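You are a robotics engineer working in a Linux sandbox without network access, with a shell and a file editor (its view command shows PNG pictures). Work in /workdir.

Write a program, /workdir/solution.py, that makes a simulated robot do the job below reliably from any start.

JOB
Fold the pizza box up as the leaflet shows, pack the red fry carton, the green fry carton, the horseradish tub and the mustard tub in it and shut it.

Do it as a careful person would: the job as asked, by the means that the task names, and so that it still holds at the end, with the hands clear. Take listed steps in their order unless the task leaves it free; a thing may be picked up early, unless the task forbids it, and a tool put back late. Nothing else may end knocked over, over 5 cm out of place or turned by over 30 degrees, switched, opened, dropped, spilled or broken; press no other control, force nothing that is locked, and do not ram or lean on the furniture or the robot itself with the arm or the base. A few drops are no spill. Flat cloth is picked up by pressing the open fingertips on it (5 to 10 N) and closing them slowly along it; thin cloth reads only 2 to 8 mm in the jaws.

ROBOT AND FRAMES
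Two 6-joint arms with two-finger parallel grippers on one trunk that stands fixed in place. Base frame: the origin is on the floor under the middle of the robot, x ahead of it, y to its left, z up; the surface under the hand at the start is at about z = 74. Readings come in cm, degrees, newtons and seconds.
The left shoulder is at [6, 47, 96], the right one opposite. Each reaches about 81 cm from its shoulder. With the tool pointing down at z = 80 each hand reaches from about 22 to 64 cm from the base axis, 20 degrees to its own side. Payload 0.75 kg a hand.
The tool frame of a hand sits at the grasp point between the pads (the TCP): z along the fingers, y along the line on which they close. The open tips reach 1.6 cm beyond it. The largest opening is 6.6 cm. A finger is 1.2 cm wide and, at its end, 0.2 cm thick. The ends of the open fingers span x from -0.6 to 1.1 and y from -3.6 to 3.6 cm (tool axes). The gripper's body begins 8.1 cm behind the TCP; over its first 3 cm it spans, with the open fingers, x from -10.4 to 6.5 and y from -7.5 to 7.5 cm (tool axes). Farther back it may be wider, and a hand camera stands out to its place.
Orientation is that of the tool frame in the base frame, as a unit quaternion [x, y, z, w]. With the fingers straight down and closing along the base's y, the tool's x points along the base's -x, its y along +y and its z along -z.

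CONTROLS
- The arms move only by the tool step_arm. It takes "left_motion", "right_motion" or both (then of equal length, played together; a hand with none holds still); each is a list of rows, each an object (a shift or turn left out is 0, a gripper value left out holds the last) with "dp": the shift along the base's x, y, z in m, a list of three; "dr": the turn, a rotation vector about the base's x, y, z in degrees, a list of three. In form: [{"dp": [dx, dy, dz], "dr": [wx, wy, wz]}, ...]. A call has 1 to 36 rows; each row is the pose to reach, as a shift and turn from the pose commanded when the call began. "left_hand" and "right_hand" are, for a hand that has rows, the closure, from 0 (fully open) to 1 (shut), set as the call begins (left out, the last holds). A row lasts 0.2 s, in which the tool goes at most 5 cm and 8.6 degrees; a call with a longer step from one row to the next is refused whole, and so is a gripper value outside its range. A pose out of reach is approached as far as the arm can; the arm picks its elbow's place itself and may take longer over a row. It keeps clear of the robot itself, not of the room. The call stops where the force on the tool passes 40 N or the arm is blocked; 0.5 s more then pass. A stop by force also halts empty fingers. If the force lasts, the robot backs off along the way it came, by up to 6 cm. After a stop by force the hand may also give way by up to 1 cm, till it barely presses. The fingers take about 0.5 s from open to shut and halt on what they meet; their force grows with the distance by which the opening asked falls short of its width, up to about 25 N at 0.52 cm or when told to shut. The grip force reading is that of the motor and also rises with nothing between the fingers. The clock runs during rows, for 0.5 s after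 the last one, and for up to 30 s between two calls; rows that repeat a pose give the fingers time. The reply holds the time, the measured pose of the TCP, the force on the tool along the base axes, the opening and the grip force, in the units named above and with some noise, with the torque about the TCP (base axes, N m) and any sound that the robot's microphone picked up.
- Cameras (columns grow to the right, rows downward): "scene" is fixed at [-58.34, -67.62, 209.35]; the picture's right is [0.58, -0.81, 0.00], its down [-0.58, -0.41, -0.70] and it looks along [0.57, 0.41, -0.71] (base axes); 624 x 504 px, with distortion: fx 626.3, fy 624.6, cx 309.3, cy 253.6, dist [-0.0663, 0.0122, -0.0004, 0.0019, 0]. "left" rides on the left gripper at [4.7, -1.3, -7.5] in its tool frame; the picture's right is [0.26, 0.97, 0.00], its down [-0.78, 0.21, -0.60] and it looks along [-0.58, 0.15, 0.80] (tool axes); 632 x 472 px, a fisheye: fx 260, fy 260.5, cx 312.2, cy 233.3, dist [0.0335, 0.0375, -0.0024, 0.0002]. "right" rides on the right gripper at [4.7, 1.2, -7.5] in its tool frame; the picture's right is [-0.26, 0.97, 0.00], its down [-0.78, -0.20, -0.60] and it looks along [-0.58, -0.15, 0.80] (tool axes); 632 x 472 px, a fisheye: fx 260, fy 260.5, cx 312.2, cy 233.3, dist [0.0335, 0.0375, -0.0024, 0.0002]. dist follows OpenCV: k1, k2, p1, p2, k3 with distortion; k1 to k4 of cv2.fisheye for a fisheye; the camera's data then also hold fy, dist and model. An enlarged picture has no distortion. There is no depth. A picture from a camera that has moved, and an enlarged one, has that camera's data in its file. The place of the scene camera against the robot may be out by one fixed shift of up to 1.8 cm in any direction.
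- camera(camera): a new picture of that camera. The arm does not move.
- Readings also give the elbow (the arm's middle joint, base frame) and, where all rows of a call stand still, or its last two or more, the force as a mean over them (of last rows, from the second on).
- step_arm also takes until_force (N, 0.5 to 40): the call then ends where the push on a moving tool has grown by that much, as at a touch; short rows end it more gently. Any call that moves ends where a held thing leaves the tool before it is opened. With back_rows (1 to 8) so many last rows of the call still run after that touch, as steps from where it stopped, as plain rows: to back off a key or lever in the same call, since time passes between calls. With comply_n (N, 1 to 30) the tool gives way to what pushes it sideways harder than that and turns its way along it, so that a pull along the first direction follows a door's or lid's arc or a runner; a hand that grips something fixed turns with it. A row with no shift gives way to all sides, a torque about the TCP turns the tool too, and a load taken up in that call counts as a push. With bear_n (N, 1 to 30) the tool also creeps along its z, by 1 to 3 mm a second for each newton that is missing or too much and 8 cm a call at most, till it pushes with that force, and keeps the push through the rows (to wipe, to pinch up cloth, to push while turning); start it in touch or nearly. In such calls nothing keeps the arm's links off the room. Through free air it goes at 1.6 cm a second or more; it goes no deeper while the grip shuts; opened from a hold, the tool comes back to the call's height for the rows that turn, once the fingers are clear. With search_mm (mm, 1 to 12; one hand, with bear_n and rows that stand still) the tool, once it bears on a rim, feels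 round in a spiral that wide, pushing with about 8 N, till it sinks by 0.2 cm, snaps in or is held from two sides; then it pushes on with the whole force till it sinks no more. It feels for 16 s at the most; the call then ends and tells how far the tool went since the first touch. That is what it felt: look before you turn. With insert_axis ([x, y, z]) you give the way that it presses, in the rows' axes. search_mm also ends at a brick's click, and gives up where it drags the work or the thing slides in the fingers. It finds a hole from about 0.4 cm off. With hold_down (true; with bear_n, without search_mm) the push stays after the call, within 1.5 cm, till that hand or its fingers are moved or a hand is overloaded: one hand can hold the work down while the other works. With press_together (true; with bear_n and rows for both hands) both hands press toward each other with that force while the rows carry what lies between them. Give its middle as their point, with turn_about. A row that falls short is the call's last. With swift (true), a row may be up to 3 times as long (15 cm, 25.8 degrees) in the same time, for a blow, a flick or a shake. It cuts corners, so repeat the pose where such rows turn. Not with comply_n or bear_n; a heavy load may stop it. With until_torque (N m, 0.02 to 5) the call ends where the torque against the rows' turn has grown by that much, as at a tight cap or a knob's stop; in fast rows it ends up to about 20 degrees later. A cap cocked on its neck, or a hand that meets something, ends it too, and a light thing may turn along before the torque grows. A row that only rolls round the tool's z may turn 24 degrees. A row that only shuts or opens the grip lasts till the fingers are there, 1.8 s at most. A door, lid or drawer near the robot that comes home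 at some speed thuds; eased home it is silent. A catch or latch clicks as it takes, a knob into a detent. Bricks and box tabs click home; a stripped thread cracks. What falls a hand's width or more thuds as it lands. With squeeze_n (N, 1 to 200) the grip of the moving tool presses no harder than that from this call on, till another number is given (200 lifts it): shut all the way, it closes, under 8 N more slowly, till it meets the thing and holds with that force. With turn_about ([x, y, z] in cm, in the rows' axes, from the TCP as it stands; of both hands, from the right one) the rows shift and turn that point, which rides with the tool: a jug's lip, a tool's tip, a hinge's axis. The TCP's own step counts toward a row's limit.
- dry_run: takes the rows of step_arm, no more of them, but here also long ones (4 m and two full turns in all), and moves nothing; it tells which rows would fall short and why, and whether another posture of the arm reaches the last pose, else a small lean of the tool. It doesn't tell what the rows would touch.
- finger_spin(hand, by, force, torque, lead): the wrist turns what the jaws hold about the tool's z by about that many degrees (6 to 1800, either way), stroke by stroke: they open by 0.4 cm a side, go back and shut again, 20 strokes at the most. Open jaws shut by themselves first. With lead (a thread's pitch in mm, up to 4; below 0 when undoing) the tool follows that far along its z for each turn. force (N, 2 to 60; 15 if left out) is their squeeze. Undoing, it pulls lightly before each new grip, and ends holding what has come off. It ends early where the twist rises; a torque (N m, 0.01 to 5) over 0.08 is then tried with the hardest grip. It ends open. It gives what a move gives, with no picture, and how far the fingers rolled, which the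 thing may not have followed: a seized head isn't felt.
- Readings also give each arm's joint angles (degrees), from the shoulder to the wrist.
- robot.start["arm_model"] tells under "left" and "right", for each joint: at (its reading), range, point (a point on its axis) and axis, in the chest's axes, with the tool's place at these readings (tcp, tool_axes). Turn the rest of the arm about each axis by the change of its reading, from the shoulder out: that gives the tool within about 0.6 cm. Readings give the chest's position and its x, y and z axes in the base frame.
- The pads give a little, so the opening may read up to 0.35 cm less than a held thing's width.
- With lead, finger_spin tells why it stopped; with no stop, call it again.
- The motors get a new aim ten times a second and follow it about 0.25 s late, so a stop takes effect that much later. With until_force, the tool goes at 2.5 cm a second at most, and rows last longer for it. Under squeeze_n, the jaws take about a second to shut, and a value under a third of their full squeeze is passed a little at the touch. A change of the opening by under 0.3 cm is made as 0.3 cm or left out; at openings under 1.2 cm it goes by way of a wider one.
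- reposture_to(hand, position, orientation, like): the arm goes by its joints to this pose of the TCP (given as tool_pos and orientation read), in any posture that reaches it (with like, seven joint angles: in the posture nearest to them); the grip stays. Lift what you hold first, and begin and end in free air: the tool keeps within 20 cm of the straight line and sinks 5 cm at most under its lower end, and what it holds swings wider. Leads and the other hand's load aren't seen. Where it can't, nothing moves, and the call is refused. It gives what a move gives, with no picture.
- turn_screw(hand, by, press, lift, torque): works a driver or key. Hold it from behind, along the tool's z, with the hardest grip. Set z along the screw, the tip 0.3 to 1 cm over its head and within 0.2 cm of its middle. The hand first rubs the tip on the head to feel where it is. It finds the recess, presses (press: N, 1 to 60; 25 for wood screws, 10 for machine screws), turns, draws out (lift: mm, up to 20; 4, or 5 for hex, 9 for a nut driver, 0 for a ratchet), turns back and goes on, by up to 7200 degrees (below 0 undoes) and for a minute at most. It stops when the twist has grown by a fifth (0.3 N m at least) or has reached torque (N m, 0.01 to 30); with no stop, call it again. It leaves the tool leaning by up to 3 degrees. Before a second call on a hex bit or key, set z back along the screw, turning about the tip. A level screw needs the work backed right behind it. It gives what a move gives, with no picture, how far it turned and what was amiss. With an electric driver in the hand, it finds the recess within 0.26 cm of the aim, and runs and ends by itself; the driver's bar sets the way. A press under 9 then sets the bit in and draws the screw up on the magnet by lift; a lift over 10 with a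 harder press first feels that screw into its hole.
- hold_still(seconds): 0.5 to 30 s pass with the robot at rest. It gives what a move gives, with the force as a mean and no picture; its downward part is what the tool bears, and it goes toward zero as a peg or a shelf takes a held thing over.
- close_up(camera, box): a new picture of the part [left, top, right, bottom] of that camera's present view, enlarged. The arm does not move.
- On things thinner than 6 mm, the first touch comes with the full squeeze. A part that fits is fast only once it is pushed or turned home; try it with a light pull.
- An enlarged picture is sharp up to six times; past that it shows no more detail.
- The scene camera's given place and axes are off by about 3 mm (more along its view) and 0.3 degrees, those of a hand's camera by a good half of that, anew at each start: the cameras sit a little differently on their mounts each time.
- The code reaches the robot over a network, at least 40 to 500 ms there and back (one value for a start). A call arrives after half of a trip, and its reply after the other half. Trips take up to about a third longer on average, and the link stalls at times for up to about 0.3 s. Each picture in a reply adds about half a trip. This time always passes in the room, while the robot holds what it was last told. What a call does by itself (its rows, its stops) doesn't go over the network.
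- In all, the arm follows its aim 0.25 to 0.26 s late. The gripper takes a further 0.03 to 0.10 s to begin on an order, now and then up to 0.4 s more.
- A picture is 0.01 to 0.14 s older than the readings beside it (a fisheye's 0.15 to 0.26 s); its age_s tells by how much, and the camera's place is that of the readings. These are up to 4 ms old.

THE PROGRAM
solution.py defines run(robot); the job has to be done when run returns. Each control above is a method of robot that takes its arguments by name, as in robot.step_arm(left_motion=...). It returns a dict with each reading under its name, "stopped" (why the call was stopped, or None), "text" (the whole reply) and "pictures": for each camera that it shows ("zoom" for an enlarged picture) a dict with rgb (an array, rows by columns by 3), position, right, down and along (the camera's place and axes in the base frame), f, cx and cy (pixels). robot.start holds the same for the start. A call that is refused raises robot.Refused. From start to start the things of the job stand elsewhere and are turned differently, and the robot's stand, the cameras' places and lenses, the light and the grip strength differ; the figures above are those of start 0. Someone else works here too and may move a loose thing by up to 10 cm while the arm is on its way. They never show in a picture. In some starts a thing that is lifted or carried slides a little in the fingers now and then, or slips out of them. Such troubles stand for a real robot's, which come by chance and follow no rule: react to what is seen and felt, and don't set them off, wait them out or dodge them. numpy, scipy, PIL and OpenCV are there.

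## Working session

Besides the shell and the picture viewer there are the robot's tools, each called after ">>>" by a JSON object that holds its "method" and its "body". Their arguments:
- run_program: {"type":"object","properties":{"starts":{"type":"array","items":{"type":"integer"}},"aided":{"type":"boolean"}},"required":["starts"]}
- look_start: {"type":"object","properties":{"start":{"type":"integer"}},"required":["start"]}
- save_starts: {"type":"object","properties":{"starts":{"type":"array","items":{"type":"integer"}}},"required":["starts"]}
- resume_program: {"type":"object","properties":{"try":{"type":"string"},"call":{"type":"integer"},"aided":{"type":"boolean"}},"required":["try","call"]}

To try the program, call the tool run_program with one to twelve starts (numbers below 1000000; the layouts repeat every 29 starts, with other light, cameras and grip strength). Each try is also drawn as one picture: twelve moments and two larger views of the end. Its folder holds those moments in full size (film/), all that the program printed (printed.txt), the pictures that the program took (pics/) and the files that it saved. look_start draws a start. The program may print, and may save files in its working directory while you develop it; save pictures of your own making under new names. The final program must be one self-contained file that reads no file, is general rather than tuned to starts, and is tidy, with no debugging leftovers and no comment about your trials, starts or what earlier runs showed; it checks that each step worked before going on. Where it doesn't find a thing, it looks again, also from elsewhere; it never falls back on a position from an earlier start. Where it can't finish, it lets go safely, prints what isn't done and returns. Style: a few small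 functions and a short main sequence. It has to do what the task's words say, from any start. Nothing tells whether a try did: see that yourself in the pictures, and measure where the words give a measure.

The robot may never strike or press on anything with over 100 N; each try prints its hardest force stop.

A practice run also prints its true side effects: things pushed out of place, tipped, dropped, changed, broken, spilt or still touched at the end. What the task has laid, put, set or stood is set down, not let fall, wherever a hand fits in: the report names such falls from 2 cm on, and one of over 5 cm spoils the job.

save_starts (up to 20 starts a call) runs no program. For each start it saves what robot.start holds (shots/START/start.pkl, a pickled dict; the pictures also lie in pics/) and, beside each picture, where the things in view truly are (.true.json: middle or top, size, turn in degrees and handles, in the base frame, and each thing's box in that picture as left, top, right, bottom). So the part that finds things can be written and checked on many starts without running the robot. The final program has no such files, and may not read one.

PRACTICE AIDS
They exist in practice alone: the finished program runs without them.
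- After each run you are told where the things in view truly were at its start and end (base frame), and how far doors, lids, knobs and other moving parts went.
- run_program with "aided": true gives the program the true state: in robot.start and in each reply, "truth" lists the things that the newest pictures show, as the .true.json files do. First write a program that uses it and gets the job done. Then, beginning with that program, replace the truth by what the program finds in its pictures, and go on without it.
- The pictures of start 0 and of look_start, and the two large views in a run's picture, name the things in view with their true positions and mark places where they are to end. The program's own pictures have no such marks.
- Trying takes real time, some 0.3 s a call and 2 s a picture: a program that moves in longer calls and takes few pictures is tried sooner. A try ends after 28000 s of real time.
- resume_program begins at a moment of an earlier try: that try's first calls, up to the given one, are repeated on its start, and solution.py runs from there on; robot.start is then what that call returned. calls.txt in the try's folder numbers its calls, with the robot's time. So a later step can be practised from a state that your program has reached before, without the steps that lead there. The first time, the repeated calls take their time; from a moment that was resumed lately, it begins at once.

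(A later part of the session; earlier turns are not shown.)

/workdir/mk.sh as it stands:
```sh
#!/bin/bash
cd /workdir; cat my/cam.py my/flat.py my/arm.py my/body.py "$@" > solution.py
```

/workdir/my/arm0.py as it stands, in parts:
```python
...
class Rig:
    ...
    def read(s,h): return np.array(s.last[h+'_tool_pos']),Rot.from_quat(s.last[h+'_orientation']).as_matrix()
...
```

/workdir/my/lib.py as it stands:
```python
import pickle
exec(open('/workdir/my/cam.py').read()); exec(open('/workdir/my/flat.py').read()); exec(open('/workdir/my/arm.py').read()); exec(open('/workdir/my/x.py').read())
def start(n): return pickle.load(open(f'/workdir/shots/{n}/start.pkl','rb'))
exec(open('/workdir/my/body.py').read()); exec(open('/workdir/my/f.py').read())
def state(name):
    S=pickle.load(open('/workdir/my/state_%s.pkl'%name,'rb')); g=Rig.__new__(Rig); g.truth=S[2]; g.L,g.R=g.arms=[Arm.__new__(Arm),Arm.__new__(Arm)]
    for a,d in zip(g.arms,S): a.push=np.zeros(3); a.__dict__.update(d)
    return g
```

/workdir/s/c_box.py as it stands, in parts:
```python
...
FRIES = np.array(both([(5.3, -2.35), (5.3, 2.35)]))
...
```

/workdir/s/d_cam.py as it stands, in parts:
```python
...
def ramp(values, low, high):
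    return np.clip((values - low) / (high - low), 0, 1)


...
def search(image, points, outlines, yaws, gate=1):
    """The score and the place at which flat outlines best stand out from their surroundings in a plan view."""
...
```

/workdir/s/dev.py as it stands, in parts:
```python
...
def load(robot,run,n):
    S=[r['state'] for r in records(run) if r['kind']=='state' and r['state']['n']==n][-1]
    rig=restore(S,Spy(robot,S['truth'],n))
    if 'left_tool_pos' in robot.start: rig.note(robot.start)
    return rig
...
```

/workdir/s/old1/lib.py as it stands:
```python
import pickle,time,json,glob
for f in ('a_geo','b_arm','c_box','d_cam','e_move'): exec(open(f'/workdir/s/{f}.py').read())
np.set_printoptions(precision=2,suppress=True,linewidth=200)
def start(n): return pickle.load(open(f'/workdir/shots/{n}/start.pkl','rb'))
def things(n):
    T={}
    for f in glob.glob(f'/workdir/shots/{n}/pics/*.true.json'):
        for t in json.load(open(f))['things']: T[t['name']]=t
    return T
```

View /workdir/my/a.png

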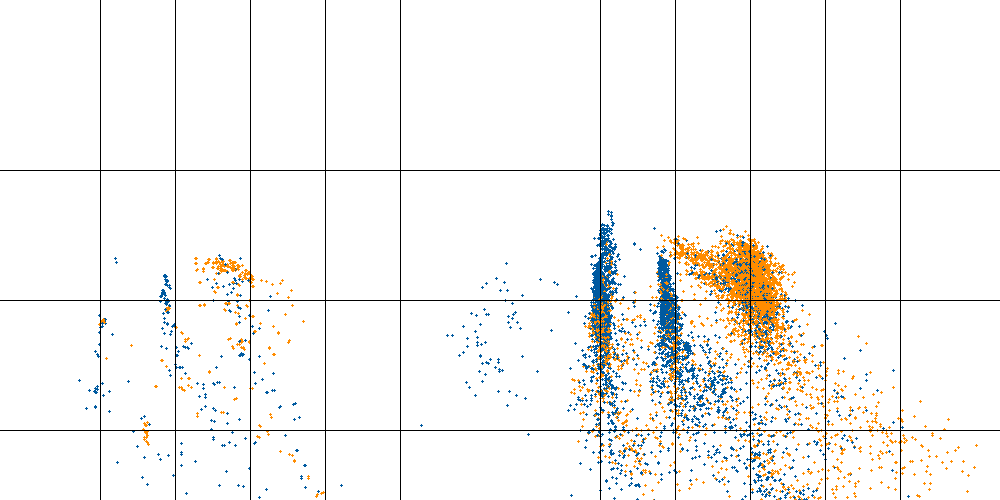

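```bash
cd /workdir/s; cat > t9.py <<'E'
exec(open('lib.py').read())
D=pickle.load(open('/tmp/cartons.pkl','rb'))
def ev(f,tag):
    R=[]
    for run,k,name,c,yaw,P,W,hand in D:
        W=[w.astype(np.float32) for w in W]; P=P.astype(float); step=P[1,0,0]-P[0,0,0]
        wt=sum(w[3]*w[5] for w in W)+1e-3
        pv=lambda g: sum(g(*w[:3])*w[3]*w[5] for w in W)/wt
        rim=cv2.blur(pv(lambda a,r,l: ramp(r,.55,.85)-ramp(r,-.15,-.4)),(int(8/step),)*2); gate=ramp(rim if 'red' in name else -rim,0,.02)
        im=pv(f).astype(np.float32); y=search(im,P,[FRIES],range(0,180,10),gate)[1][2]; sc,p=search(im,P,[FRIES],range(y-6,y+7,2),gate)
        e=np.hypot(p[0]-c[0],p[1]-c[1]); far=search(im,P,[FRIES],range(0,180,20),gate*(np.linalg.norm(P[...,:2]-c[:2],axis=2)>5))[0]
        R.append((sc,e,far,len(W),abs((p[2]-yaw+90)%180-90)))
    R=np.array(R)
    for m,t in ((R[:,3]==1,'one'),(R[:,3]>1,'many')):
        r=R[m]; print(tag,t,len(r),'true',np.sort(r[:,0])[:6].round(2),'err',np.sort(r[:,1])[-6:].round(1),'false',np.sort(r[:,2])[-4:].round(2),'yaw',np.sort(r[:,4])[-3:])
ev(lambda w,r,l: 2*ramp(w,.55,.85)*ramp(r,.8,.6)-1,'old')
ev(lambda w,r,l: 2*ramp(w+l/2,.58,.8)*ramp(r,.8,.6)-1,'new')
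ev(lambda w,r,l: 2*ramp(w+l/2,.55,.72)*ramp(r,.8,.6)-1,'new2')
E
OMP_NUM_THREADS=1 python3 t9.py
```

```text
old one 163 true [0.19 0.3  0.35 0.44 0.5  0.51] err [1.5 1.5 2.5 4.7 5.  8. ] false [0.39 0.39 0.42 0.43] yaw [90. 90. 90.]
old many 7 true [0.18 0.47 0.48 0.51 0.59 0.61] err [0.3 0.3 0.5 0.8 2.2 4.8] false [0.35 0.36 0.4  0.45] yaw [90. 90. 90.]
new one 163 true [0.29 0.35 0.55 0.55 0.55 0.62] err [1.5 1.5 1.6 2.4 2.5 4.7] false [0.45 0.45 0.45 0.53] yaw [90. 90. 90.]
new many 7 true [0.3  0.63 0.7  0.74 0.76 0.86] err [0.2 0.3 0.5 0.5 0.8 2. ] false [0.3  0.32 0.33 0.34] yaw [90. 90. 90.]
new2 one 163 true [0.35 0.35 0.54 0.55 0.59 0.62] err [1.5 1.5 1.6 2.4 2.5 4.7] false [0.45 0.45 0.46 0.56] yaw [90. 90. 90.]
new2 many 7 true [0.36 0.65 0.7  0.8  0.84 0.86] err [0.2 0.3 0.5 0.5 0.8 2. ] false [0.3  0.33 0.34 0.35] yaw [90. 90. 90.]
```

```bash
cd /workdir/s; wc -l *.py mk.sh all.sh; cat mk.sh; cat all.sh
```

```text
    93 a_geo.py
   194 b_arm.py
   104 c_box.py
   154 d_cam.py
   157 d_fit.py
   112 dev.py
   132 e_move.py
   103 e_survey.py
    26 ev.py
   444 f_fold.py
    74 fake.py
     7 fd.py
    23 feas.py
   208 g_pack.py
    34 h_main.py
    12 i_run.py
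    30 lib.py
     9 off.py
     8 pk.py
    21 plan.py
    11 t.py
    29 t2.py
    13 t3.py
     9 t4.py
    22 t5.py
    16 t6.py
     6 t7.py
    24 t8.py
    18 t9.py
    16 tr.py
    10 x1.py
     9 x2.py
    15 x3.py
     2 mk.sh
     3 all.sh
  2148 total
#!/bin/bash
cd /workdir/s; cat a_geo.py b_arm.py c_box.py d_cam.py d_fit.py e_move.py e_survey.py f_fold.py g_pack.py h_main.py i_run.py dev.py "$@" > ../solution.py; python3 -m py_compile ../solution.py
#!/bin/bash
cd /workdir/s; export OMP_NUM_THREADS=1 OPENBLAS_NUM_THREADS=1
L=${@:-$(seq 0 28)}; echo $L | tr ' ' '\n' | xargs -P${P:-2} -n4 python3 fake.py | sort -n | cut -c1-230
```

```bash
cd /workdir/s; cat a_geo.py b_arm.py c_box.py
```

```text
"""Folds a pizza box, packs two fry cartons and two sauce tubs in it and shuts it (cm, degrees, newtons)."""
from collections import namedtuple
from contextlib import suppress
from itertools import product

import cv2
import numpy as np
from scipy.optimize import least_squares
from scipy.spatial import cKDTree
from scipy.spatial.distance import cdist
from scipy.spatial.transform import Rotation

TABLE = 74.0
X, Y, Z = np.eye(3)
SIGNS = (1, -1)


class Failed(Exception):
    """A step could not be done."""


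# ---------------------------------------------------------------- poses

def turn(vector):
    return cv2.Rodrigues(np.radians(np.asarray(vector, float)))[0]


def unit(vector):
    return np.asarray(vector, float) / np.linalg.norm(vector)


def pose(place=(0, 0, 0), axes=np.eye(3)):
    T = np.eye(4)
    T[:3, :3], T[:3, 3] = axes, place
    return T


def inv(T):
    return pose(-T[:3, :3].T @ T[:3, 3], T[:3, :3].T)


def carry(T, points):
    return np.asarray(points, float) @ T[:3, :3].T + T[:3, 3]


def gap(A, B):
    """The shift and the turn that lead from pose A to pose B."""
    return np.r_[B[:3, 3] - A[:3, 3], Rotation.from_matrix(B[:3, :3] @ A[:3, :3].T).as_rotvec(degrees=True)]


def nudge(T, step):
    return pose(T[:3, 3] + step[:3], turn(step[3:]) @ T[:3, :3])


def shifted(T, shift):
    return pose(T[:3, 3] + shift, T[:3, :3])


def arc(radius, angle, along=0.0):
    """A point in a crease's frame: x is the panel lying flat, z its inner side, y runs along the crease."""
    return np.array([radius * np.cos(np.radians(angle)), along, radius * np.sin(np.radians(angle))])


def hand(tip, pointing, closing, offset=0.0):
    """The tool pose that has the fingertip at tool y = offset on the given point."""
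    z = unit(pointing)
    y = unit(closing - z * np.dot(closing, z))
    axes = np.array([np.cross(y, z), y, z]).T
    return pose(tip - axes @ (0.27, offset, 1.6), axes)


def leaning(tip, bearing, lean, flip):
    """A hand on a point that leans towards the given compass bearing, with its fingers side by side."""
    back = turn(Z * bearing) @ X
    return hand(tip, -Z - np.tan(np.radians(lean)) * back, flip * np.cross(Z, back))


def astride(H, tip, elevation, offset, flip, tilt=0):
    """A hand across the crease H that comes from the given elevation; offset > 0 means its outer finger's tip."""
    return H @ hand(tip, -arc(1, elevation, np.tan(np.radians(tilt))), flip * arc(1, elevation - 90), flip * offset)


def slanting(H, tip, angle, tilt, end, flip, offset=0.0, out=0.0):
    """A hand with its pads at an angle about the crease H. It points along the crease from the given end,
    or by tilt towards it; offset > 0 means the tip of the finger that is ahead in the sense of folding."""
    pointing = -end * Y * np.cos(np.radians(tilt)) - arc(np.sin(np.radians(tilt)), angle)
    return H @ hand(tip - out * pointing, pointing, flip * arc(1, angle + 90), flip * offset)


def along_axes(H, vector):
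    return H[:3, :3] @ np.asarray(vector, float)


# ---------------------------------------------------------------- arms

JOINTS = [0, 1, 3, 4, 5, 6]
UPPER, FORE, TOOL = np.array([5.95, 0, 30]), 30.0, 20.0
FRICTION = np.array([0.3, 0.5, 0.45, 0.17, 0.18, 0.33])
STIFFNESS = np.array([100.0, 400, 400, 30, 65, 18])
SAG = np.array([0, 0.9, 0.45, 0, 0, 0])
OPEN = 6.6
FINGER = np.array([(.3, .3, 1, .6), (.3, .55, -.1, .8), (-.2, .85, -1.4, .9), (.9, .85, -1.4, .9), (-.7, 1.3, -3.2, 1.1),
                   (1.3, 1.3, -3.2, 1.1), (-1.2, 1.7, -5.5, 1.4), (1.6, 1.7, -5.5, 1.4)])
PALM = np.array([(x, y, -9, 1.9) for x in (-2.2, 1.4) for y in (-6, -3, 0, 3, 6)] + [
    (5, 0, -7.6, 1.7), (-5.5, 0, -11.5, 1.8), (-9, 0, -11.8, 3), (0, 0, -12, 3), (0, 0, -16, 3.5), (0, 0, -20, 3.6)])
FINGERS = 2 * len(FINGER)


class Arm:
    """Kinematics of one arm, with what has been learnt of its reading errors and its sag."""

    def __init__(self, name, start):
        model, camera = start['arm_model'][name], start['pictures'][name]
        self.name, self.sign = name, (-1 if name == 'left' else 1)
        self.shoulder = np.add(model['point'][1], start['chest position'])
        self.limits = np.array(model['range'])[JOINTS]
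        self.limits[2, 1] = 157
        self.q = np.array(model['at'])[JOINTS]
        self.goal = self.q.copy()
        self.error = self.learnt = np.zeros(15)
        self.bias, self.slack, self.push = -SAG, np.zeros(6), np.zeros(3)
        self.width, self.force, self.adrift = OPEN, np.zeros(3), False
        self.sent = pose(self.chain(self.q + self.bias)[0][:3, 3], np.diag([-1.0, 1, -1]))
        self.mount = inv(self.chain(self.q)[0]) @ camera_pose(camera)

    def chain(self, q):
        """The tool's pose, the joints' axes and a point on each."""
        upper = turn(Z * self.sign * q[0]) @ turn(Y * q[1])
        fore = upper @ turn(Y * q[2]) @ turn(Z * self.sign * q[3])
        tool = fore @ turn(Y * q[4]) @ turn(Z * self.sign * q[5])
        elbow = self.shoulder + upper @ UPPER
        wrist = elbow + FORE * fore[:, 2]
        axes = [Z * self.sign, upper[:, 1], upper[:, 1], fore[:, 2] * self.sign, fore[:, 1], tool[:, 2] * self.sign]
        return pose(wrist + TOOL * tool[:, 2], tool), np.array(axes), np.array([self.shoulder] * 2 + [elbow] + [wrist] * 3)

    def tool(self, q=None, error=None):
        error = self.error if error is None else error
        return shifted(self.chain((self.q if q is None else q) + error[:6])[0], error[6:9])

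    def eye(self, q=None, error=None):
        error = self.error if error is None else error
        return self.tool(q, error) @ self.mount @ pose(error[9:12], turn(error[12:]))

    def solve(self, T, near=None, margin=1.5):
        """The joint readings for a tool pose, or None where it is out of reach."""
        wrist = T[:3, 3] - TOOL * T[:3, 2] - self.error[6:9] - self.shoulder
        upper, crook = np.linalg.norm(UPPER), np.arctan2(UPPER[0], UPPER[2])
        cosine = (wrist @ wrist - upper ** 2 - FORE ** 2) / (2 * upper * FORE)
        if abs(cosine) > np.cos(np.radians(3.5 * margin)):
            return None
        bend, swing = np.arccos(cosine), np.arctan2(wrist[1], wrist[0])
        rise = np.arctan2(np.hypot(*wrist[:2]), wrist[2]) - np.arctan2(FORE * np.sin(bend), upper + FORE * cosine) - crook
        M = (turn(Z * np.degrees(swing)) @ turn(Y * np.degrees(rise + bend + crook))).T @ T[:3, :3]
        found = [np.degrees([self.sign * swing, rise, bend + crook, self.sign * np.arctan2(s * M[1, 2], s * M[0, 2]),
                             s * np.arccos(np.clip(M[2, 2], -1, 1)), self.sign * np.arctan2(s * M[2, 1], -s * M[2, 0])])
                 - self.error[:6] for s in (1, -1)]
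        q = found[0] if near is None else min(found, key=lambda q: abs(q[3] - near[3]))
        return q if np.all((q > self.limits[:, 0] + margin) & (q < self.limits[:, 1] - margin)) else None

    def spheres(self, q=None, width=None):
        """Fingers, hand and forearm as spheres (x, y, z, radius), the fingers first."""
        T, _, points = self.chain((self.goal if q is None else q) + self.error[:6])
        finger = FINGER + [0, (self.width if width is None else width) / 2, 0, 0]
        parts = np.r_[finger, finger * [1, -1, 1, 1], PALM]
        fore = points[3] + np.linspace(0.15, 1, 7)[:, None] * (points[2] - points[3])
        return np.c_[np.r_[carry(T, parts[:, :3]), fore] + self.error[6:9], np.r_[parts[:, 3], [3.6] * 7]]

    def body(self):
        """The whole arm as spheres, where it is now."""
        elbow = self.chain(self.q)[2][2]
        return np.r_[self.spheres(self.q), np.c_[np.linspace(self.shoulder - 15 * Z, self.shoulder, 4), [6] * 4], np.c_[np.linspace(self.shoulder, elbow, 9), [4.5] * 9]]

    def plan(self, way, speed=3.0, spin=6.0):
        """Steps (joint readings, push) through tool poses, each of which may come paired with a push."""
        T0, push0, q, steps = self.tool(self.goal), self.push, self.goal, []
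        for stop in way:
            T, push = stop if isinstance(stop, tuple) else (stop, np.zeros(3))
            d = gap(T0, T)
            n = int(np.ceil(max(np.linalg.norm(d[:3]) / speed, np.linalg.norm(d[3:]) / spin, np.linalg.norm(push - push0) / 3, 0.1)))
            for share in np.arange(1, n + 1) / n:
                last, q = q, self.solve(nudge(T0, d * share), q)
                if q is None or np.abs(q - last).max() > 60:
                    raise Failed(f'the {self.name} arm cannot reach {T[:3, 3].round()}')
                steps.append((q, push0 + (push - push0) * share))
            T0, push0 = T, push
        return steps

    def command(self, q, push):
        """The pose to send for a step: it leads the joints by their sag, their friction and the strain of the push."""
        self.slack = np.clip(self.slack + (q - self.goal) / 0.1, -1, 1)
        self.goal, self.push = q, push
        T, axes, points = self.chain(q)
        strain = np.cross(axes, carry(T, 1.6 * Z) - points) @ push / STIFFNESS
        return self.chain(q + self.bias + FRICTION * self.slack + strain)[0]

    def learn(self):
        self.bias = np.clip(self.bias + np.clip(self.goal - self.q, -1, 1), -SAG - 1.5, 1.5 - SAG)
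        self.goal = self.q.copy()


class Rig:
    """The robot's calls, keeping both arms' state up to date."""

    def __init__(self, robot):
        self.robot = robot
        self.arms = [Arm(name, robot.start) for name in ('left', 'right')]
        self.clicks, self.held, self.front, self.station = 0, None, None, None
        self.greys, self.scene, self.scene_error = {}, robot.start['pictures']['scene'], np.zeros(6)
        self.box, self.items, self.fixed, self.tried = None, {}, np.zeros((0, 3)), []
        self.note(robot.start)

    def other(self, arm):
        return self.arms[arm is self.arms[0]]

    def note(self, reply):
        for arm in self.arms:
            arm.q = np.array(reply[arm.name + '_joint angles'])[JOINTS]
            arm.force = np.array(reply[arm.name + '_wrist_force'])
            arm.width = reply[arm.name + '_finger_gap']
        self.clicks += reply['text'].count('click')
        return reply

    def look(self, camera):
        return self.robot.camera(camera=camera)['pictures'][camera]

    def wait(self, seconds):
        self.note(self.robot.hold_still(seconds=seconds))

    def play(self, paths, grips={}, rest=0, **options):
        """Runs planned steps of one or both arms; tells whether they ran to their end."""
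        count = max(map(len, paths.values())) + rest
        marks = [[arm.sent for arm in paths]]
        for k in range(count):
            steps = [(A, gap(A, arm.command(*path[min(k, len(path) - 1)]))) for A, (arm, path) in zip(marks[-1], paths.items())]
            n = 1 + int(max(max(np.linalg.norm(d[:3]) / 4.8, np.linalg.norm(d[3:]) / 8.4) for _, d in steps))
            marks += [[nudge(A, d * share) for A, d in steps] for share in np.arange(1, n + 1) / n]
        for first in range(1, len(marks), 36):
            for arm, poses in zip(paths, zip(*marks[first:first + 36])):
                options[arm.name + '_motion'] = [{'dp': (d[:3] / 100).tolist(), 'dr': d[3:].tolist()} for d in (gap(arm.sent, T) for T in poses)]
                arm.sent = poses[-1]
                if arm in grips:
                    options[arm.name + '_hand'] = float(np.clip(1 - grips[arm] / OPEN, 0, 1))
            reply = self.note(self.robot.step_arm(**options))
            if reply['stopped']:
                for arm in self.arms:
                    arm.goal, arm.sent, arm.push, arm.adrift = arm.q.copy(), arm.chain(arm.q)[0], np.zeros(3), True
                return False
            for arm in paths:
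                if f'{arm.name} hand out of reach' in reply['text']:
                    self.resume(arm)
                    return False
        return True

    def move(self, arm, way, speed=3.0, spin=6.0, grip=None, **options):
        return self.play({arm: arm.plan(way, speed, spin)}, {} if grip is None else {arm: grip}, **options)

    def resume(self, arm):
        """A stop leaves the commanded pose unknown; this sets it anew, in free air."""
        for lift in (0, 2, 5):
            q = arm.solve(shifted(arm.tool(), lift * Z), arm.q, 0)
            T = arm.command(arm.q if q is None else q, np.zeros(3))
            try:
                self.note(self.robot.reposture_to(hand=arm.name, position=T[:3, 3].tolist(), orientation=Rotation.from_matrix(T[:3, :3]).as_quat().tolist()))
            except self.robot.Refused:
                continue
            arm.sent, arm.adrift = T, False
            return
        arm.goal, arm.sent, arm.adrift = arm.q.copy(), arm.chain(arm.q)[0], True

    def insist(self, arm, way, within=0.12, most=22):
        """Pushes harder along the given way till the tool has got as far as it was sent."""
        for _ in range(4):
            T = arm.tool(arm.goal)
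            short = (T[:3, 3] - arm.tool()[:3, 3]) @ way
            if short < within or arm.push @ way > most or not self.move(arm, [(T, arm.push + way * min(4, 5 * short + 0.5))], rest=1):
                return

    def settle(self, arm, T, within=0.12):
        """Brings the tool onto T in free air by its readings."""
        for _ in range(2):
            arm.learn()
            if np.linalg.norm(arm.tool()[:3, 3] - T[:3, 3]) < within:
                return
            self.move(arm, [T], 1.5, 3, rest=1)
        arm.learn()


# ---------------------------------------------------------------- the box
# Its frame: the middle of the floor, y towards the lid, the front at -y; a side s is +1 or -1 along x.

def both(half):
    return half + [(-x, y) for x, y in half[::-1]]


CARD, WALL = 0.28, 5.32
PANELS = {  # name: (parent, a point of the crease, the way from the crease into the panel, outline lying flat)
    'floor': (None, None, None, both([(9.15, -9.65), (9.15, 9.65)])),
    'front': ('floor', (0, -9.65), -Y, both([(9.25, -9.65), (9.25, -14.96)])),
    'top': ('front', (0, -14.96), -Y, both([(9.1, -14.96), (8.92, -15.64)])),
    'inner': ('top', (0, -15.64), -Y, both([(8.9, -15.64), (8.6, -20.85)])),
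    'back': ('floor', (0, 9.65), Y, both([(9.15, 9.65), (9.15, 14.96)])),
    'lid': ('back', (0, 14.96), Y, both([(8.8, 14.96), (8.8, 33.26)])),
    'flap': ('lid', (0, 33.26), Y, both([(8.24, 33.26), (7.06, 37.77)]))}
for _s in (1, -1):
    PANELS['side', _s] = ('floor', (9.15 * _s, 0), X * _s, [(x * _s, y) for x, y in [(9.15, -9.4), (14.47, -9.4), (14.47, 9.4), (9.15, 9.4)]])
    PANELS['wing', _s] = ('lid', (8.7 * _s, 24), X * _s, [(x * _s, y) for x, y in [
        (8.7, 15.35), (10.05, 16.1), (11.25, 17.15), (12.27, 18.65), (13.22, 20.55), (13.22, 30.88), (8.7, 32.66)]])
    for _name, _e in (('front ear', -1), ('back ear', 1)):
        PANELS[_name, _s] = (('side', _s), (9.15 * _s, 9.32 * _e), Y * _e, [(x * _s, y * _e) for x, y in [
            (9.5, 9.32), (14.28, 9.32), (14.28, 13.3), (13.3, 15.35), (9.5, 15.35)]])


def filled(outline, height=0.0, step=1.0):
    """Points that cover a flat outline."""
    outline = np.array(outline, np.float32)
    grid = product(*[np.linspace(lo, hi, int((hi - lo) / step) + 2) for lo, hi in zip(outline.min(0), outline.max(0))])
    return np.array([(x, y, height) for x, y in grid if cv2.pointPolygonTest(outline, (float(x), float(y)), True) > -0.3])


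def sides(outline):
    """The corners of a convex outline, the way to the next corner and the outward direction between them."""
    corners = np.c_[outline, [CARD / 2] * len(outline)]
    ways = np.roll(corners, -1, 0) - corners
    outward = np.cross(ways, Z) / np.linalg.norm(ways, axis=1)[:, None]
    return corners, ways, outward * np.sign(outward[0] @ (corners[0] - corners.mean(0)))


def flat_crease(name):
    _, point, out, _ = PANELS[name]
    return pose((*point, CARD / 2), np.array([out, np.cross(Z, out), Z]).T)


def standing(x, y, yaw, height=0.0):
    return pose((x, y, TABLE + height), turn(Z * yaw))


SHEETS = {name: filled(panel[3], CARD / 2) for name, panel in PANELS.items()}
SIDES = [sides(panel[3]) for panel in PANELS.values()]
RIM_PANEL, RIM_POINT, RIM_OUT = map(np.array, zip(*[
    (k, corner + share * way, out) for k, panel in enumerate(SIDES) for corner, way, out in zip(*panel)
    for share in np.linspace(0, 1, int(np.linalg.norm(way) / 0.7) + 1, endpoint=False)[1:]]))
CREASES = {name: flat_crease(name) for name in PANELS if name != 'floor'}


class Box:
    """Where the box stands and how far each crease is folded; frames carry the panels there from the flat blank."""

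    def __init__(self, place, angles=()):
        self.place = np.array(place, float)
        self.angles = {**dict.fromkeys(CREASES, 0.0), **dict(angles)}
        self.floor = standing(*self.place)
        self.frames = {'floor': self.floor}
        for name, C in CREASES.items():
            parent, angle = self.frames[PANELS[name][0]], self.angles[name]
            self.frames[name] = parent @ C @ pose(axes=turn(-Y * angle)) @ inv(C) if angle else parent

    def bent(self, angles):
        return Box(self.place, {**self.angles, **angles})

    def crease(self, name, along=0.0):
        return self.frames[PANELS[name][0]] @ CREASES[name] @ pose(Y * along)

    def points(self):
        return np.concatenate([carry(self.frames[name], sheet) for name, sheet in SHEETS.items()])

    def rim(self):
        """Points along the edges of all panels, with the outward direction and the panel's normal at each."""
        frames = np.array(list(self.frames.values()))[RIM_PANEL, :3]
        turned = [np.einsum('nij,nj->ni', frames[..., :3], vectors) for vectors in (RIM_POINT, RIM_OUT)]
        return turned[0] + frames[..., 3], turned[1], frames[..., 2]

    def depth(self, origin, points):
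        """Where the rays from origin through the points first meet the card, as shares of the way to them."""
        nearest = np.full(len(points), np.inf)
        for T, (corners, _, outward) in zip(self.frames.values(), SIDES):
            start, ways = carry(inv(T), origin), (points - origin) @ T[:3, :3]
            share = (CARD / 2 - start[2]) / (ways[:, 2] + 1e-12)
            inside = ((start + share[:, None] * ways) @ outward.T < (corners * outward).sum(1) + 0.12).all(1) & (share > 0)
            nearest[inside] = np.minimum(nearest, share)[inside]
        return nearest


# ---------------------------------------------------------------- the things to pack
# Their frame: the middle of the underside, x along the length.

Kind = namedtuple('Kind', 'outline width height turns score')
CARTON = Kind(both([(5.9, -2.7), (5.9, 2.7)]), 5.4, 2.4, (0, 180), 0.42)
FRIES = np.array(both([(5.3, -2.35), (5.3, 2.35)]))
TUB = Kind([tuple(arc(2.55, angle)[::2]) for angle in range(0, 360, 20)], 5.1, 2.7, range(0, 360, 30), 0.55)
KINDS = {'red fry carton': CARTON, 'green fry carton': CARTON, 'horseradish tub': TUB, 'mustard tub': TUB}
TOPS = {name: filled(kind.outline, kind.height) for name, kind in KINDS.items()}
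```

```bash
cd /workdir/s; cat d_cam.py d_fit.py
```

```text
# ---------------------------------------------------------------- pictures

def camera_pose(picture):
    return pose(picture['position'], Rotation.from_matrix(np.array([picture['right'], picture['down'], picture['along']]).T).as_matrix())


def project(picture, eye, points):
    """The pixels of points, seen from the camera pose eye."""
    x, y, z = np.moveaxis(carry(inv(eye), points), -1, 0)
    k = picture.get('dist')
    if picture.get('model') == 'fisheye':
        r = np.hypot(x, y) + 1e-9
        angle = np.arctan2(r, z)
        scale = angle * np.polyval([*k[::-1], 1], angle ** 2) / r
        u, v = x * scale, y * scale
    else:
        u, v = x / np.maximum(z, 1e-3), y / np.maximum(z, 1e-3)
        if k is not None:
            r2 = u * u + v * v
            scale = np.polyval([k[4], k[1], k[0], 1], r2)
            u, v = u * scale + 2 * k[2] * u * v + k[3] * (r2 + 2 * u * u), v * scale + k[2] * (r2 + 2 * v * v) + 2 * k[3] * u * v
    return np.stack([picture['cx'] + picture['f'] * u, picture['cy'] + picture.get('fy', picture['f']) * v], -1)


def ramp(values, low, high):
    return np.clip((values - low) / (high - low), 0, 1)


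def grid(middle=(52, 3), half=(40, 69), step=0.5, height=0.0):
    """Points over the table, x along the rows and y along the columns."""
    x, y = np.meshgrid(*[np.arange(m - h, m + h, step) for m, h in zip(middle, half)], indexing='ij')
    return np.dstack([x, y, np.full_like(x, TABLE + height)])


def sampled(image, pixels):
    pixels = np.asarray(pixels, np.float32)
    return cv2.remap(image, pixels[..., 0], pixels[..., 1], cv2.INTER_LINEAR) if pixels.size else pixels[..., 0]


class View:
    """A picture in colours relative to the table's grey, with the parts that the arms hide marked."""

    def __init__(self, rig, picture, arm=None):
        self.picture, self.arm, self.q = picture, arm, arm and arm.q.copy()
        self.aim(rig)
        logs = np.log(cv2.GaussianBlur(picture['rgb'].astype(np.float32), (0, 0), 0.7) + 3)
        self.seen = self.unhidden(rig)
        if arm not in rig.greys:
            rig.greys[arm] = self.grey(logs)
        red, green, blue = np.moveaxis(logs - rig.greys[arm], -1, 0)
        self.warmth, self.redness, self.light, self.known = red - blue, red - green, green, {}

    def aim(self, rig):
        self.eye = self.arm.eye(self.q) if self.arm else nudge(camera_pose(self.picture), rig.scene_error)

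    def pixels(self, points):
        return project(self.picture, self.eye, points)

    def unhidden(self, rig):
        seen = np.ones(self.picture['rgb'].shape[:2], np.float32)
        if self.arm:
            cv2.circle(seen, (int(self.picture['cx']), int(self.picture['cy'])), 500, 0, 2 * int(500 - 1.2 * self.picture['f']))
        for arm in rig.arms:
            spheres = arm.spheres(arm.q)[:FINGERS] if arm is self.arm else arm.body()
            local = carry(inv(self.eye), spheres[:, :3])
            for pixel, radius, point in zip(self.pixels(spheres[:, :3]), spheres[:, 3], local):
                distance = np.linalg.norm(point)
                if point[2] > 0.2 * distance:
                    cv2.circle(seen, tuple(pixel.astype(int).tolist()), int(self.picture['f'] * (radius + 0.1 + distance / 150) / distance), 0, -1)
        return seen

    def grey(self, logs):
        """The table's colour: that of the coolest of the well lit parts before the robot."""
        pixels = self.pixels(grid((47, 9), (20, 45), 1))
        colours = sampled(logs, pixels)[sampled(self.seen, pixels) > 0.9]
        colours = colours[colours[:, 1] > np.percentile(colours[:, 1], 60) - 0.45]
        warmth = colours[:, 0] - colours[:, 2]
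        return np.median(colours[np.abs(warmth - np.percentile(warmth, 20)) < 0.07], 0).astype(np.float32)

    def evidence(self, name):
        """From -1 (something else) over 0 (not known) to 1 (the named thing)."""
        if name in self.known:
            return self.known[name]
        warmth, redness, light = self.warmth, self.redness, self.light
        value = {'box': lambda: (2 * ramp(warmth, 0.1, 0.36) - 0.7) * ramp(light, -1.3, -0.9) - 0.3,
                 'table': lambda: 2 * ramp(np.abs(warmth), 0.22, 0.14) * ramp(np.abs(redness - warmth / 2), 0.08, 0.05)
                 * ramp(light, -0.75, -0.55) * ramp(light, 0.5, 0.35) - 1,
                 'pale': lambda: ramp(light, 0.05, 0.3) * ramp(np.abs(warmth), 0.4, 0.25),
                 'fries': lambda: 2 * ramp(warmth, 0.55, 0.85) * ramp(redness, 0.8, 0.6) - 1,
                 'rim': lambda: ramp(redness, 0.55, 0.85) - ramp(redness, -0.15, -0.4),
                 'horseradish tub': lambda: 2.5 * np.clip(light - warmth / 2, -1, 1),
                 'mustard tub': lambda: 2 * ramp(warmth - 2 * redness, 0.2, 0.45) * ramp(warmth, 0.2, 0.4) - 1}[name]()
        return self.known.setdefault(name, value * self.seen)

    def covered(self, outlines):
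        """The pixels within any of the outlines, at half size."""
        mask = np.zeros(self.seen[::2, ::2].shape, np.uint8)
        for outline in outlines:
            cv2.fillPoly(mask, [np.clip(outline * 4, -1e5, 1e5).astype(np.int32)], 1, shift=3)
        return mask


def plan_view(views, name, points):
    """The evidence for a thing at a grid of points, as a mean over the views in which steep ones count most."""
    total, weight = 0, 1e-3
    for view in views:
        pixels, rays = view.pixels(points), view.eye[:3, 3] - points
        steep = (rays[..., 2] / np.linalg.norm(rays, axis=2)) ** 3
        total, weight = total + steep * sampled(view.evidence(name), pixels), weight + steep * sampled(view.seen, pixels)
    return total / weight


def search(image, points, outlines, yaws, gate=1):
    """The score and the place at which flat outlines best stand out from their surroundings in a plan view."""
    step = points[1, 0, 0] - points[0, 0, 0]
    half = int((max(np.linalg.norm(outline, axis=1).max() for outline in outlines) + 2) / step)
    found = []
    for yaw in yaws:
        inside = np.zeros((8 * half + 4, 8 * half + 4), np.float32)
        for outline in outlines:
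            cv2.fillPoly(inside, [np.round(4 * (outline @ turn(Z * yaw)[1::-1, :2].T / step + half) + 1.5).astype(np.int32)], 1)
        inside = cv2.resize(inside, None, fx=0.25, fy=0.25, interpolation=cv2.INTER_AREA)
        ring = cv2.dilate(inside, cv2.getStructuringElement(cv2.MORPH_ELLIPSE, (2 * int(1.5 / step) + 1,) * 2)) - inside
        scores = cv2.filter2D(image, -1, (inside / inside.sum() - ring / ring.sum()) / 2) * gate
        best = np.unravel_index(scores.argmax(), scores.shape)
        found.append((scores[best], (*points[best][:2], yaw)))
    return max(found)


def discs(image, step):
    """How well a disc of a tub's size stands out at each point of a plan view, by its face and by its rim."""
    half = int(4.55 / step)
    offsets = np.mgrid[-half:half + 1, -half:half + 1] * step
    radius = np.hypot(*offsets) + 1e-6
    face, beyond = (ramp(edge - radius, -step / 2, step / 2) for edge in (2.55, 4.05))
    ring, rim = beyond - face, np.exp(-((radius - 2.55) / 0.3) ** 2)
    slopes = np.array(np.gradient(cv2.GaussianBlur(image, (0, 0), 0.2 / step), step))
    slopes /= np.maximum(np.hypot(*slopes), 0.5)
    rimmed = -sum(cv2.filter2D(slope, -1, rim * offset / radius) for slope, offset in zip(slopes, offsets)) / rim.sum()
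    return rimmed / 2 + cv2.filter2D(image, -1, face / face.sum() - ring / ring.sum()) / 4


def spot(views, name, points):
    """The score and the place of a thing to pack whose top is in the plane of the points."""
    step = points[1, 0, 0] - points[0, 0, 0]
    if KINDS[name] is TUB:
        scores = discs(plan_view(views, name, points), step)
        return scores.max(), (*points.reshape(-1, 3)[scores.argmax(), :2], 0)
    rim = cv2.blur(plan_view(views, 'rim', points), (int(8 / step),) * 2)
    fries, gate = plan_view(views, 'fries', points), ramp(rim if 'red' in name else -rim, 0, 0.02)
    yaw = search(fries, points, [FRIES], range(0, 180, 10), gate)[1][2]
    return search(fries, points, [FRIES], range(yaw - 6, yaw + 7, 2), gate)


# ---------------------------------------------------------------- keeping track of the box

ARM_DOUBT = np.array([1, 1, 1, 3, 3, 4, .7, .7, .5, .15, .15, .15, .17, .17, .17])
SCENE_DOUBT = np.array([1, 1, 1, .3, .3, .3])


class Contour:
    """The box's outline as a view should show it, and the edges that the view does show within reach of it."""

    def __init__(self, box, view, reach):
        points, outward, normals = box.rim()
        origin, ways = view.eye[:3, 3], np.cross(outward, normals)
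        across = np.cross(ways, points - origin)
        across *= (np.sign((across * outward).sum(1)) / np.linalg.norm(across, axis=1))[:, None]
        face = np.sign((across * normals).sum(1))[:, None] * CARD / 2
        points = points + face * normals
        free = np.isinf(box.depth(origin, points + 0.3 * across)) & np.isinf(box.depth(origin, points + 0.7 * across))
        pixels = view.pixels(points)
        free &= sampled(view.seen, pixels[None])[0] > 0.9
        self.view, self.index, self.face, pixels = view, np.flatnonzero(free), face[free], pixels[free]
        along, out = (view.pixels(points[free] + 0.01 * way[free]) - pixels for way in (ways, across))
        normal = along[:, ::-1] * (1, -1) / np.linalg.norm(along, axis=1)[:, None]
        scale = 100 * (normal * out).sum(1)[:, None]
        self.gauge = normal / scale
        offsets = np.linspace(-1, 1, 41)
        lines = pixels[:, None] + (normal * scale)[:, None] * reach * offsets[:, None]
        window = (normal * np.sign(scale) * np.maximum(3, 0.25 * np.abs(scale)))[:, None]
        steps = sum(s * sampled(view.evidence('box'), lines - s * part * window) for s in SIGNS for part in (0.2, 0.5, 1)) / 3
        best = np.arange(len(pixels)), (steps - 0.1 * offsets ** 2).argmax(1)
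        self.found, self.edges = steps[best] > 0.9, lines[best]

    def misses(self, rim):
        """How far each edge found lies from the outline."""
        pixels = self.view.pixels(rim[0][self.index] + self.face * rim[2][self.index])
        return ((pixels - self.edges) * self.gauge).sum(1)[self.found]


def fit(rig, views, reaches, place=(0, 0, 0), angles={}, arms=0.0, scene=0.0):
    """Lays the box's outline on its edges in the views by adjusting what is in doubt; gives each view's share that matches."""
    parts = [rig.box.place, list(rig.box.angles.values()), rig.arms[0].error, rig.arms[1].error, rig.scene_error]
    looking = [arms * ARM_DOUBT * any(view.arm is arm for view in views) for arm in rig.arms]
    doubt = np.r_[place, [angles.get(name, 0) for name in CREASES], looking[0], looking[1], scene * SCENE_DOUBT]
    change = np.zeros(np.count_nonzero(doubt))

    def adjust(change):
        values = np.concatenate(parts)
        values[doubt > 0] += change * doubt[doubt > 0]
        where, folds, rig.arms[0].error, rig.arms[1].error, rig.scene_error = np.split(values, np.cumsum([len(part) for part in parts[:-1]]))
        rig.box = Box(where, zip(CREASES, folds))
        for view in views:
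            view.aim(rig)
        return rig.box.rim()

    def residuals(change, scale):
        rim = adjust(change)
        misses = np.concatenate([contour.misses(rim) for contour in contours])
        return np.r_[np.sign(misses) * np.sqrt(np.log1p((misses / scale) ** 2)) / 2, change]

    rim = adjust(change)
    for reach in reaches:
        contours = [Contour(rig.box, view, reach) for view in views]
        change = least_squares(residuals, change, args=(reach / 4,), max_nfev=6).x
        rim = adjust(change)
    return np.array([(np.abs(contour.misses(rim)) < 0.2).sum() / (len(contour.index) + 10) for contour in contours])


def close_view(rig, points, margin):
    """An enlarged scene picture of the given points."""
    eye = nudge(camera_pose(rig.scene), rig.scene_error)
    pixels = project(rig.scene, eye, points)
    margin *= rig.scene['f'] / np.linalg.norm(points.mean(0) - eye[:3, 3])
    size = np.array(rig.scene['rgb'].shape[1::-1])
    corners = np.r_[np.clip(pixels.min(0) - margin, 0, size - 60), np.clip(pixels.max(0) + margin, 60, size)]
    return View(rig, rig.robot.close_up(camera='scene', box=corners.astype(int).tolist())['pictures']['zoom'])


def hand_view(rig, arm):
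    return View(rig, rig.look(arm.name), arm)


def cover(box, view):
    """The evidence for card within the box's outline, less that against it, in square centimetres."""
    pixels = view.pixels(box.rim()[0])
    inside = view.covered([pixels[RIM_PANEL == k] for k in range(len(PANELS))])
    return (inside * view.evidence('box')[::2, ::2]).sum() * (2 * np.linalg.norm(box.floor[:3, 3] - view.eye[:3, 3]) / view.picture['f']) ** 2


def edges(box, view, moved):
    """How well a view shows the edges of the given panels, leaving out those that fall on other edges."""
    points, outward, normals = box.rim()
    origin, own = view.eye[:3, 3], np.isin(RIM_PANEL, moved)
    distance = np.linalg.norm(points - origin, axis=1)
    rays = (points - origin) / distance[:, None]
    across = np.cross(np.cross(outward, normals), rays)[own]
    lines = view.pixels(points[own, None] + (across / np.linalg.norm(across, axis=1)[:, None])[:, None] * np.linspace(-0.45, 0.45, 10)[:, None])
    telling = (box.depth(origin, points[own]) > 1 - 0.5 / distance[own]) & (sampled(view.seen, lines).min(1) > 0.9) \
        & (cKDTree(rays[~own]).query(rays[own])[0] * distance[own] > 0.6)
    light = sampled(view.light, lines)
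    return (ramp(np.abs(light[:, 3:] - light[:, :-3]).max(1), 0.1, 0.35) - 0.5)[telling].sum()


def scan(rig, views, name):
    """Tries a crease at all angles; tells whether it was far from where it was thought to be."""
    def score(step):
        box = rig.box.bent({name: thought + step})
        return sum(edges(box, view, moved) + cover(box, view) / 5 for view in views) - min(3, abs(step) / 4)

    thought, lowest = rig.box.angles[name], -45 if 'ear' in name[0] else -5
    frames = zip(rig.box.frames.values(), rig.box.bent({name: thought + 9}).frames.values())
    moved = [k for k, (A, B) in enumerate(frames) if not np.allclose(A, B)]
    best = max((step for step in range(-140, 141, 4) if lowest < thought + step < 110 or not step), key=score)
    rig.box = rig.box.bent({name: thought + best})
    return abs(best) > 9


def match(rig, views, changed, doubt=1):
    """Fits the box and the hands' errors in their present postures; gives the share of the outline that matches."""
    for view in views:
        if view.arm:
            view.arm.error = view.arm.learnt
    angles = {**dict.fromkeys(('back', 'lid', 'flap'), 3 * (rig.box.angles['back'] > 10)), **dict.fromkeys(changed, 7)}
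    shares = fit(rig, views, (2.5 * doubt, 1.5, 0.8, 0.4), doubt * np.array([1, 1, 3]), angles=angles, arms=0.35)
    return (shares.max() + shares[0]) / 2


def seek(rig, views, was, loose):
    """Searches round the place where the box was, in case it has been moved, and tries its loose creases anew."""
    views = [close_view(rig, was.points(), 15), *views[1:]]
    places = (Box(was.place + step, was.angles) for step in product(range(-12, 13, 2), range(-12, 13, 2), (-18, 0, 18)))
    rig.box = max(places, key=lambda box: cover(box, views[0]))
    fit(rig, views[:1], (4, 2), (2, 2, 8))
    match(rig, views, loose)
    return match(rig, views, [name for name in loose if scan(rig, views, name)])


def track(rig, views, expect, sure):
    rig.box = was = rig.box.bent(expect)
    share = match(rig, views, expect)
    if not sure and any([scan(rig, views, name) for name in expect]):
        share = match(rig, views, expect)
    if share < 0.63:
        near, errors = rig.box, [arm.error for arm in rig.arms]
        loose = [name for name in ('front', 'top', 'inner', 'back', 'lid', 'flap') if name in expect or 10 < was.angles[name] < 80]
        found = seek(rig, views, was, loose)
        if found > share + 0.07:
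            return found
        rig.box, (rig.arms[0].error, rig.arms[1].error) = near, errors
    return share


def observe(rig, expect={}, eyes=(), sure=False):
    """Looks at the box after its creases were to go to the expected angles; sure means that the hand felt them go."""
    views = [close_view(rig, np.r_[rig.box.points(), rig.box.bent(expect).points()], 5)] + [hand_view(rig, arm) for arm in eyes]
    track(rig, views, expect, sure)
    return rig.box
```

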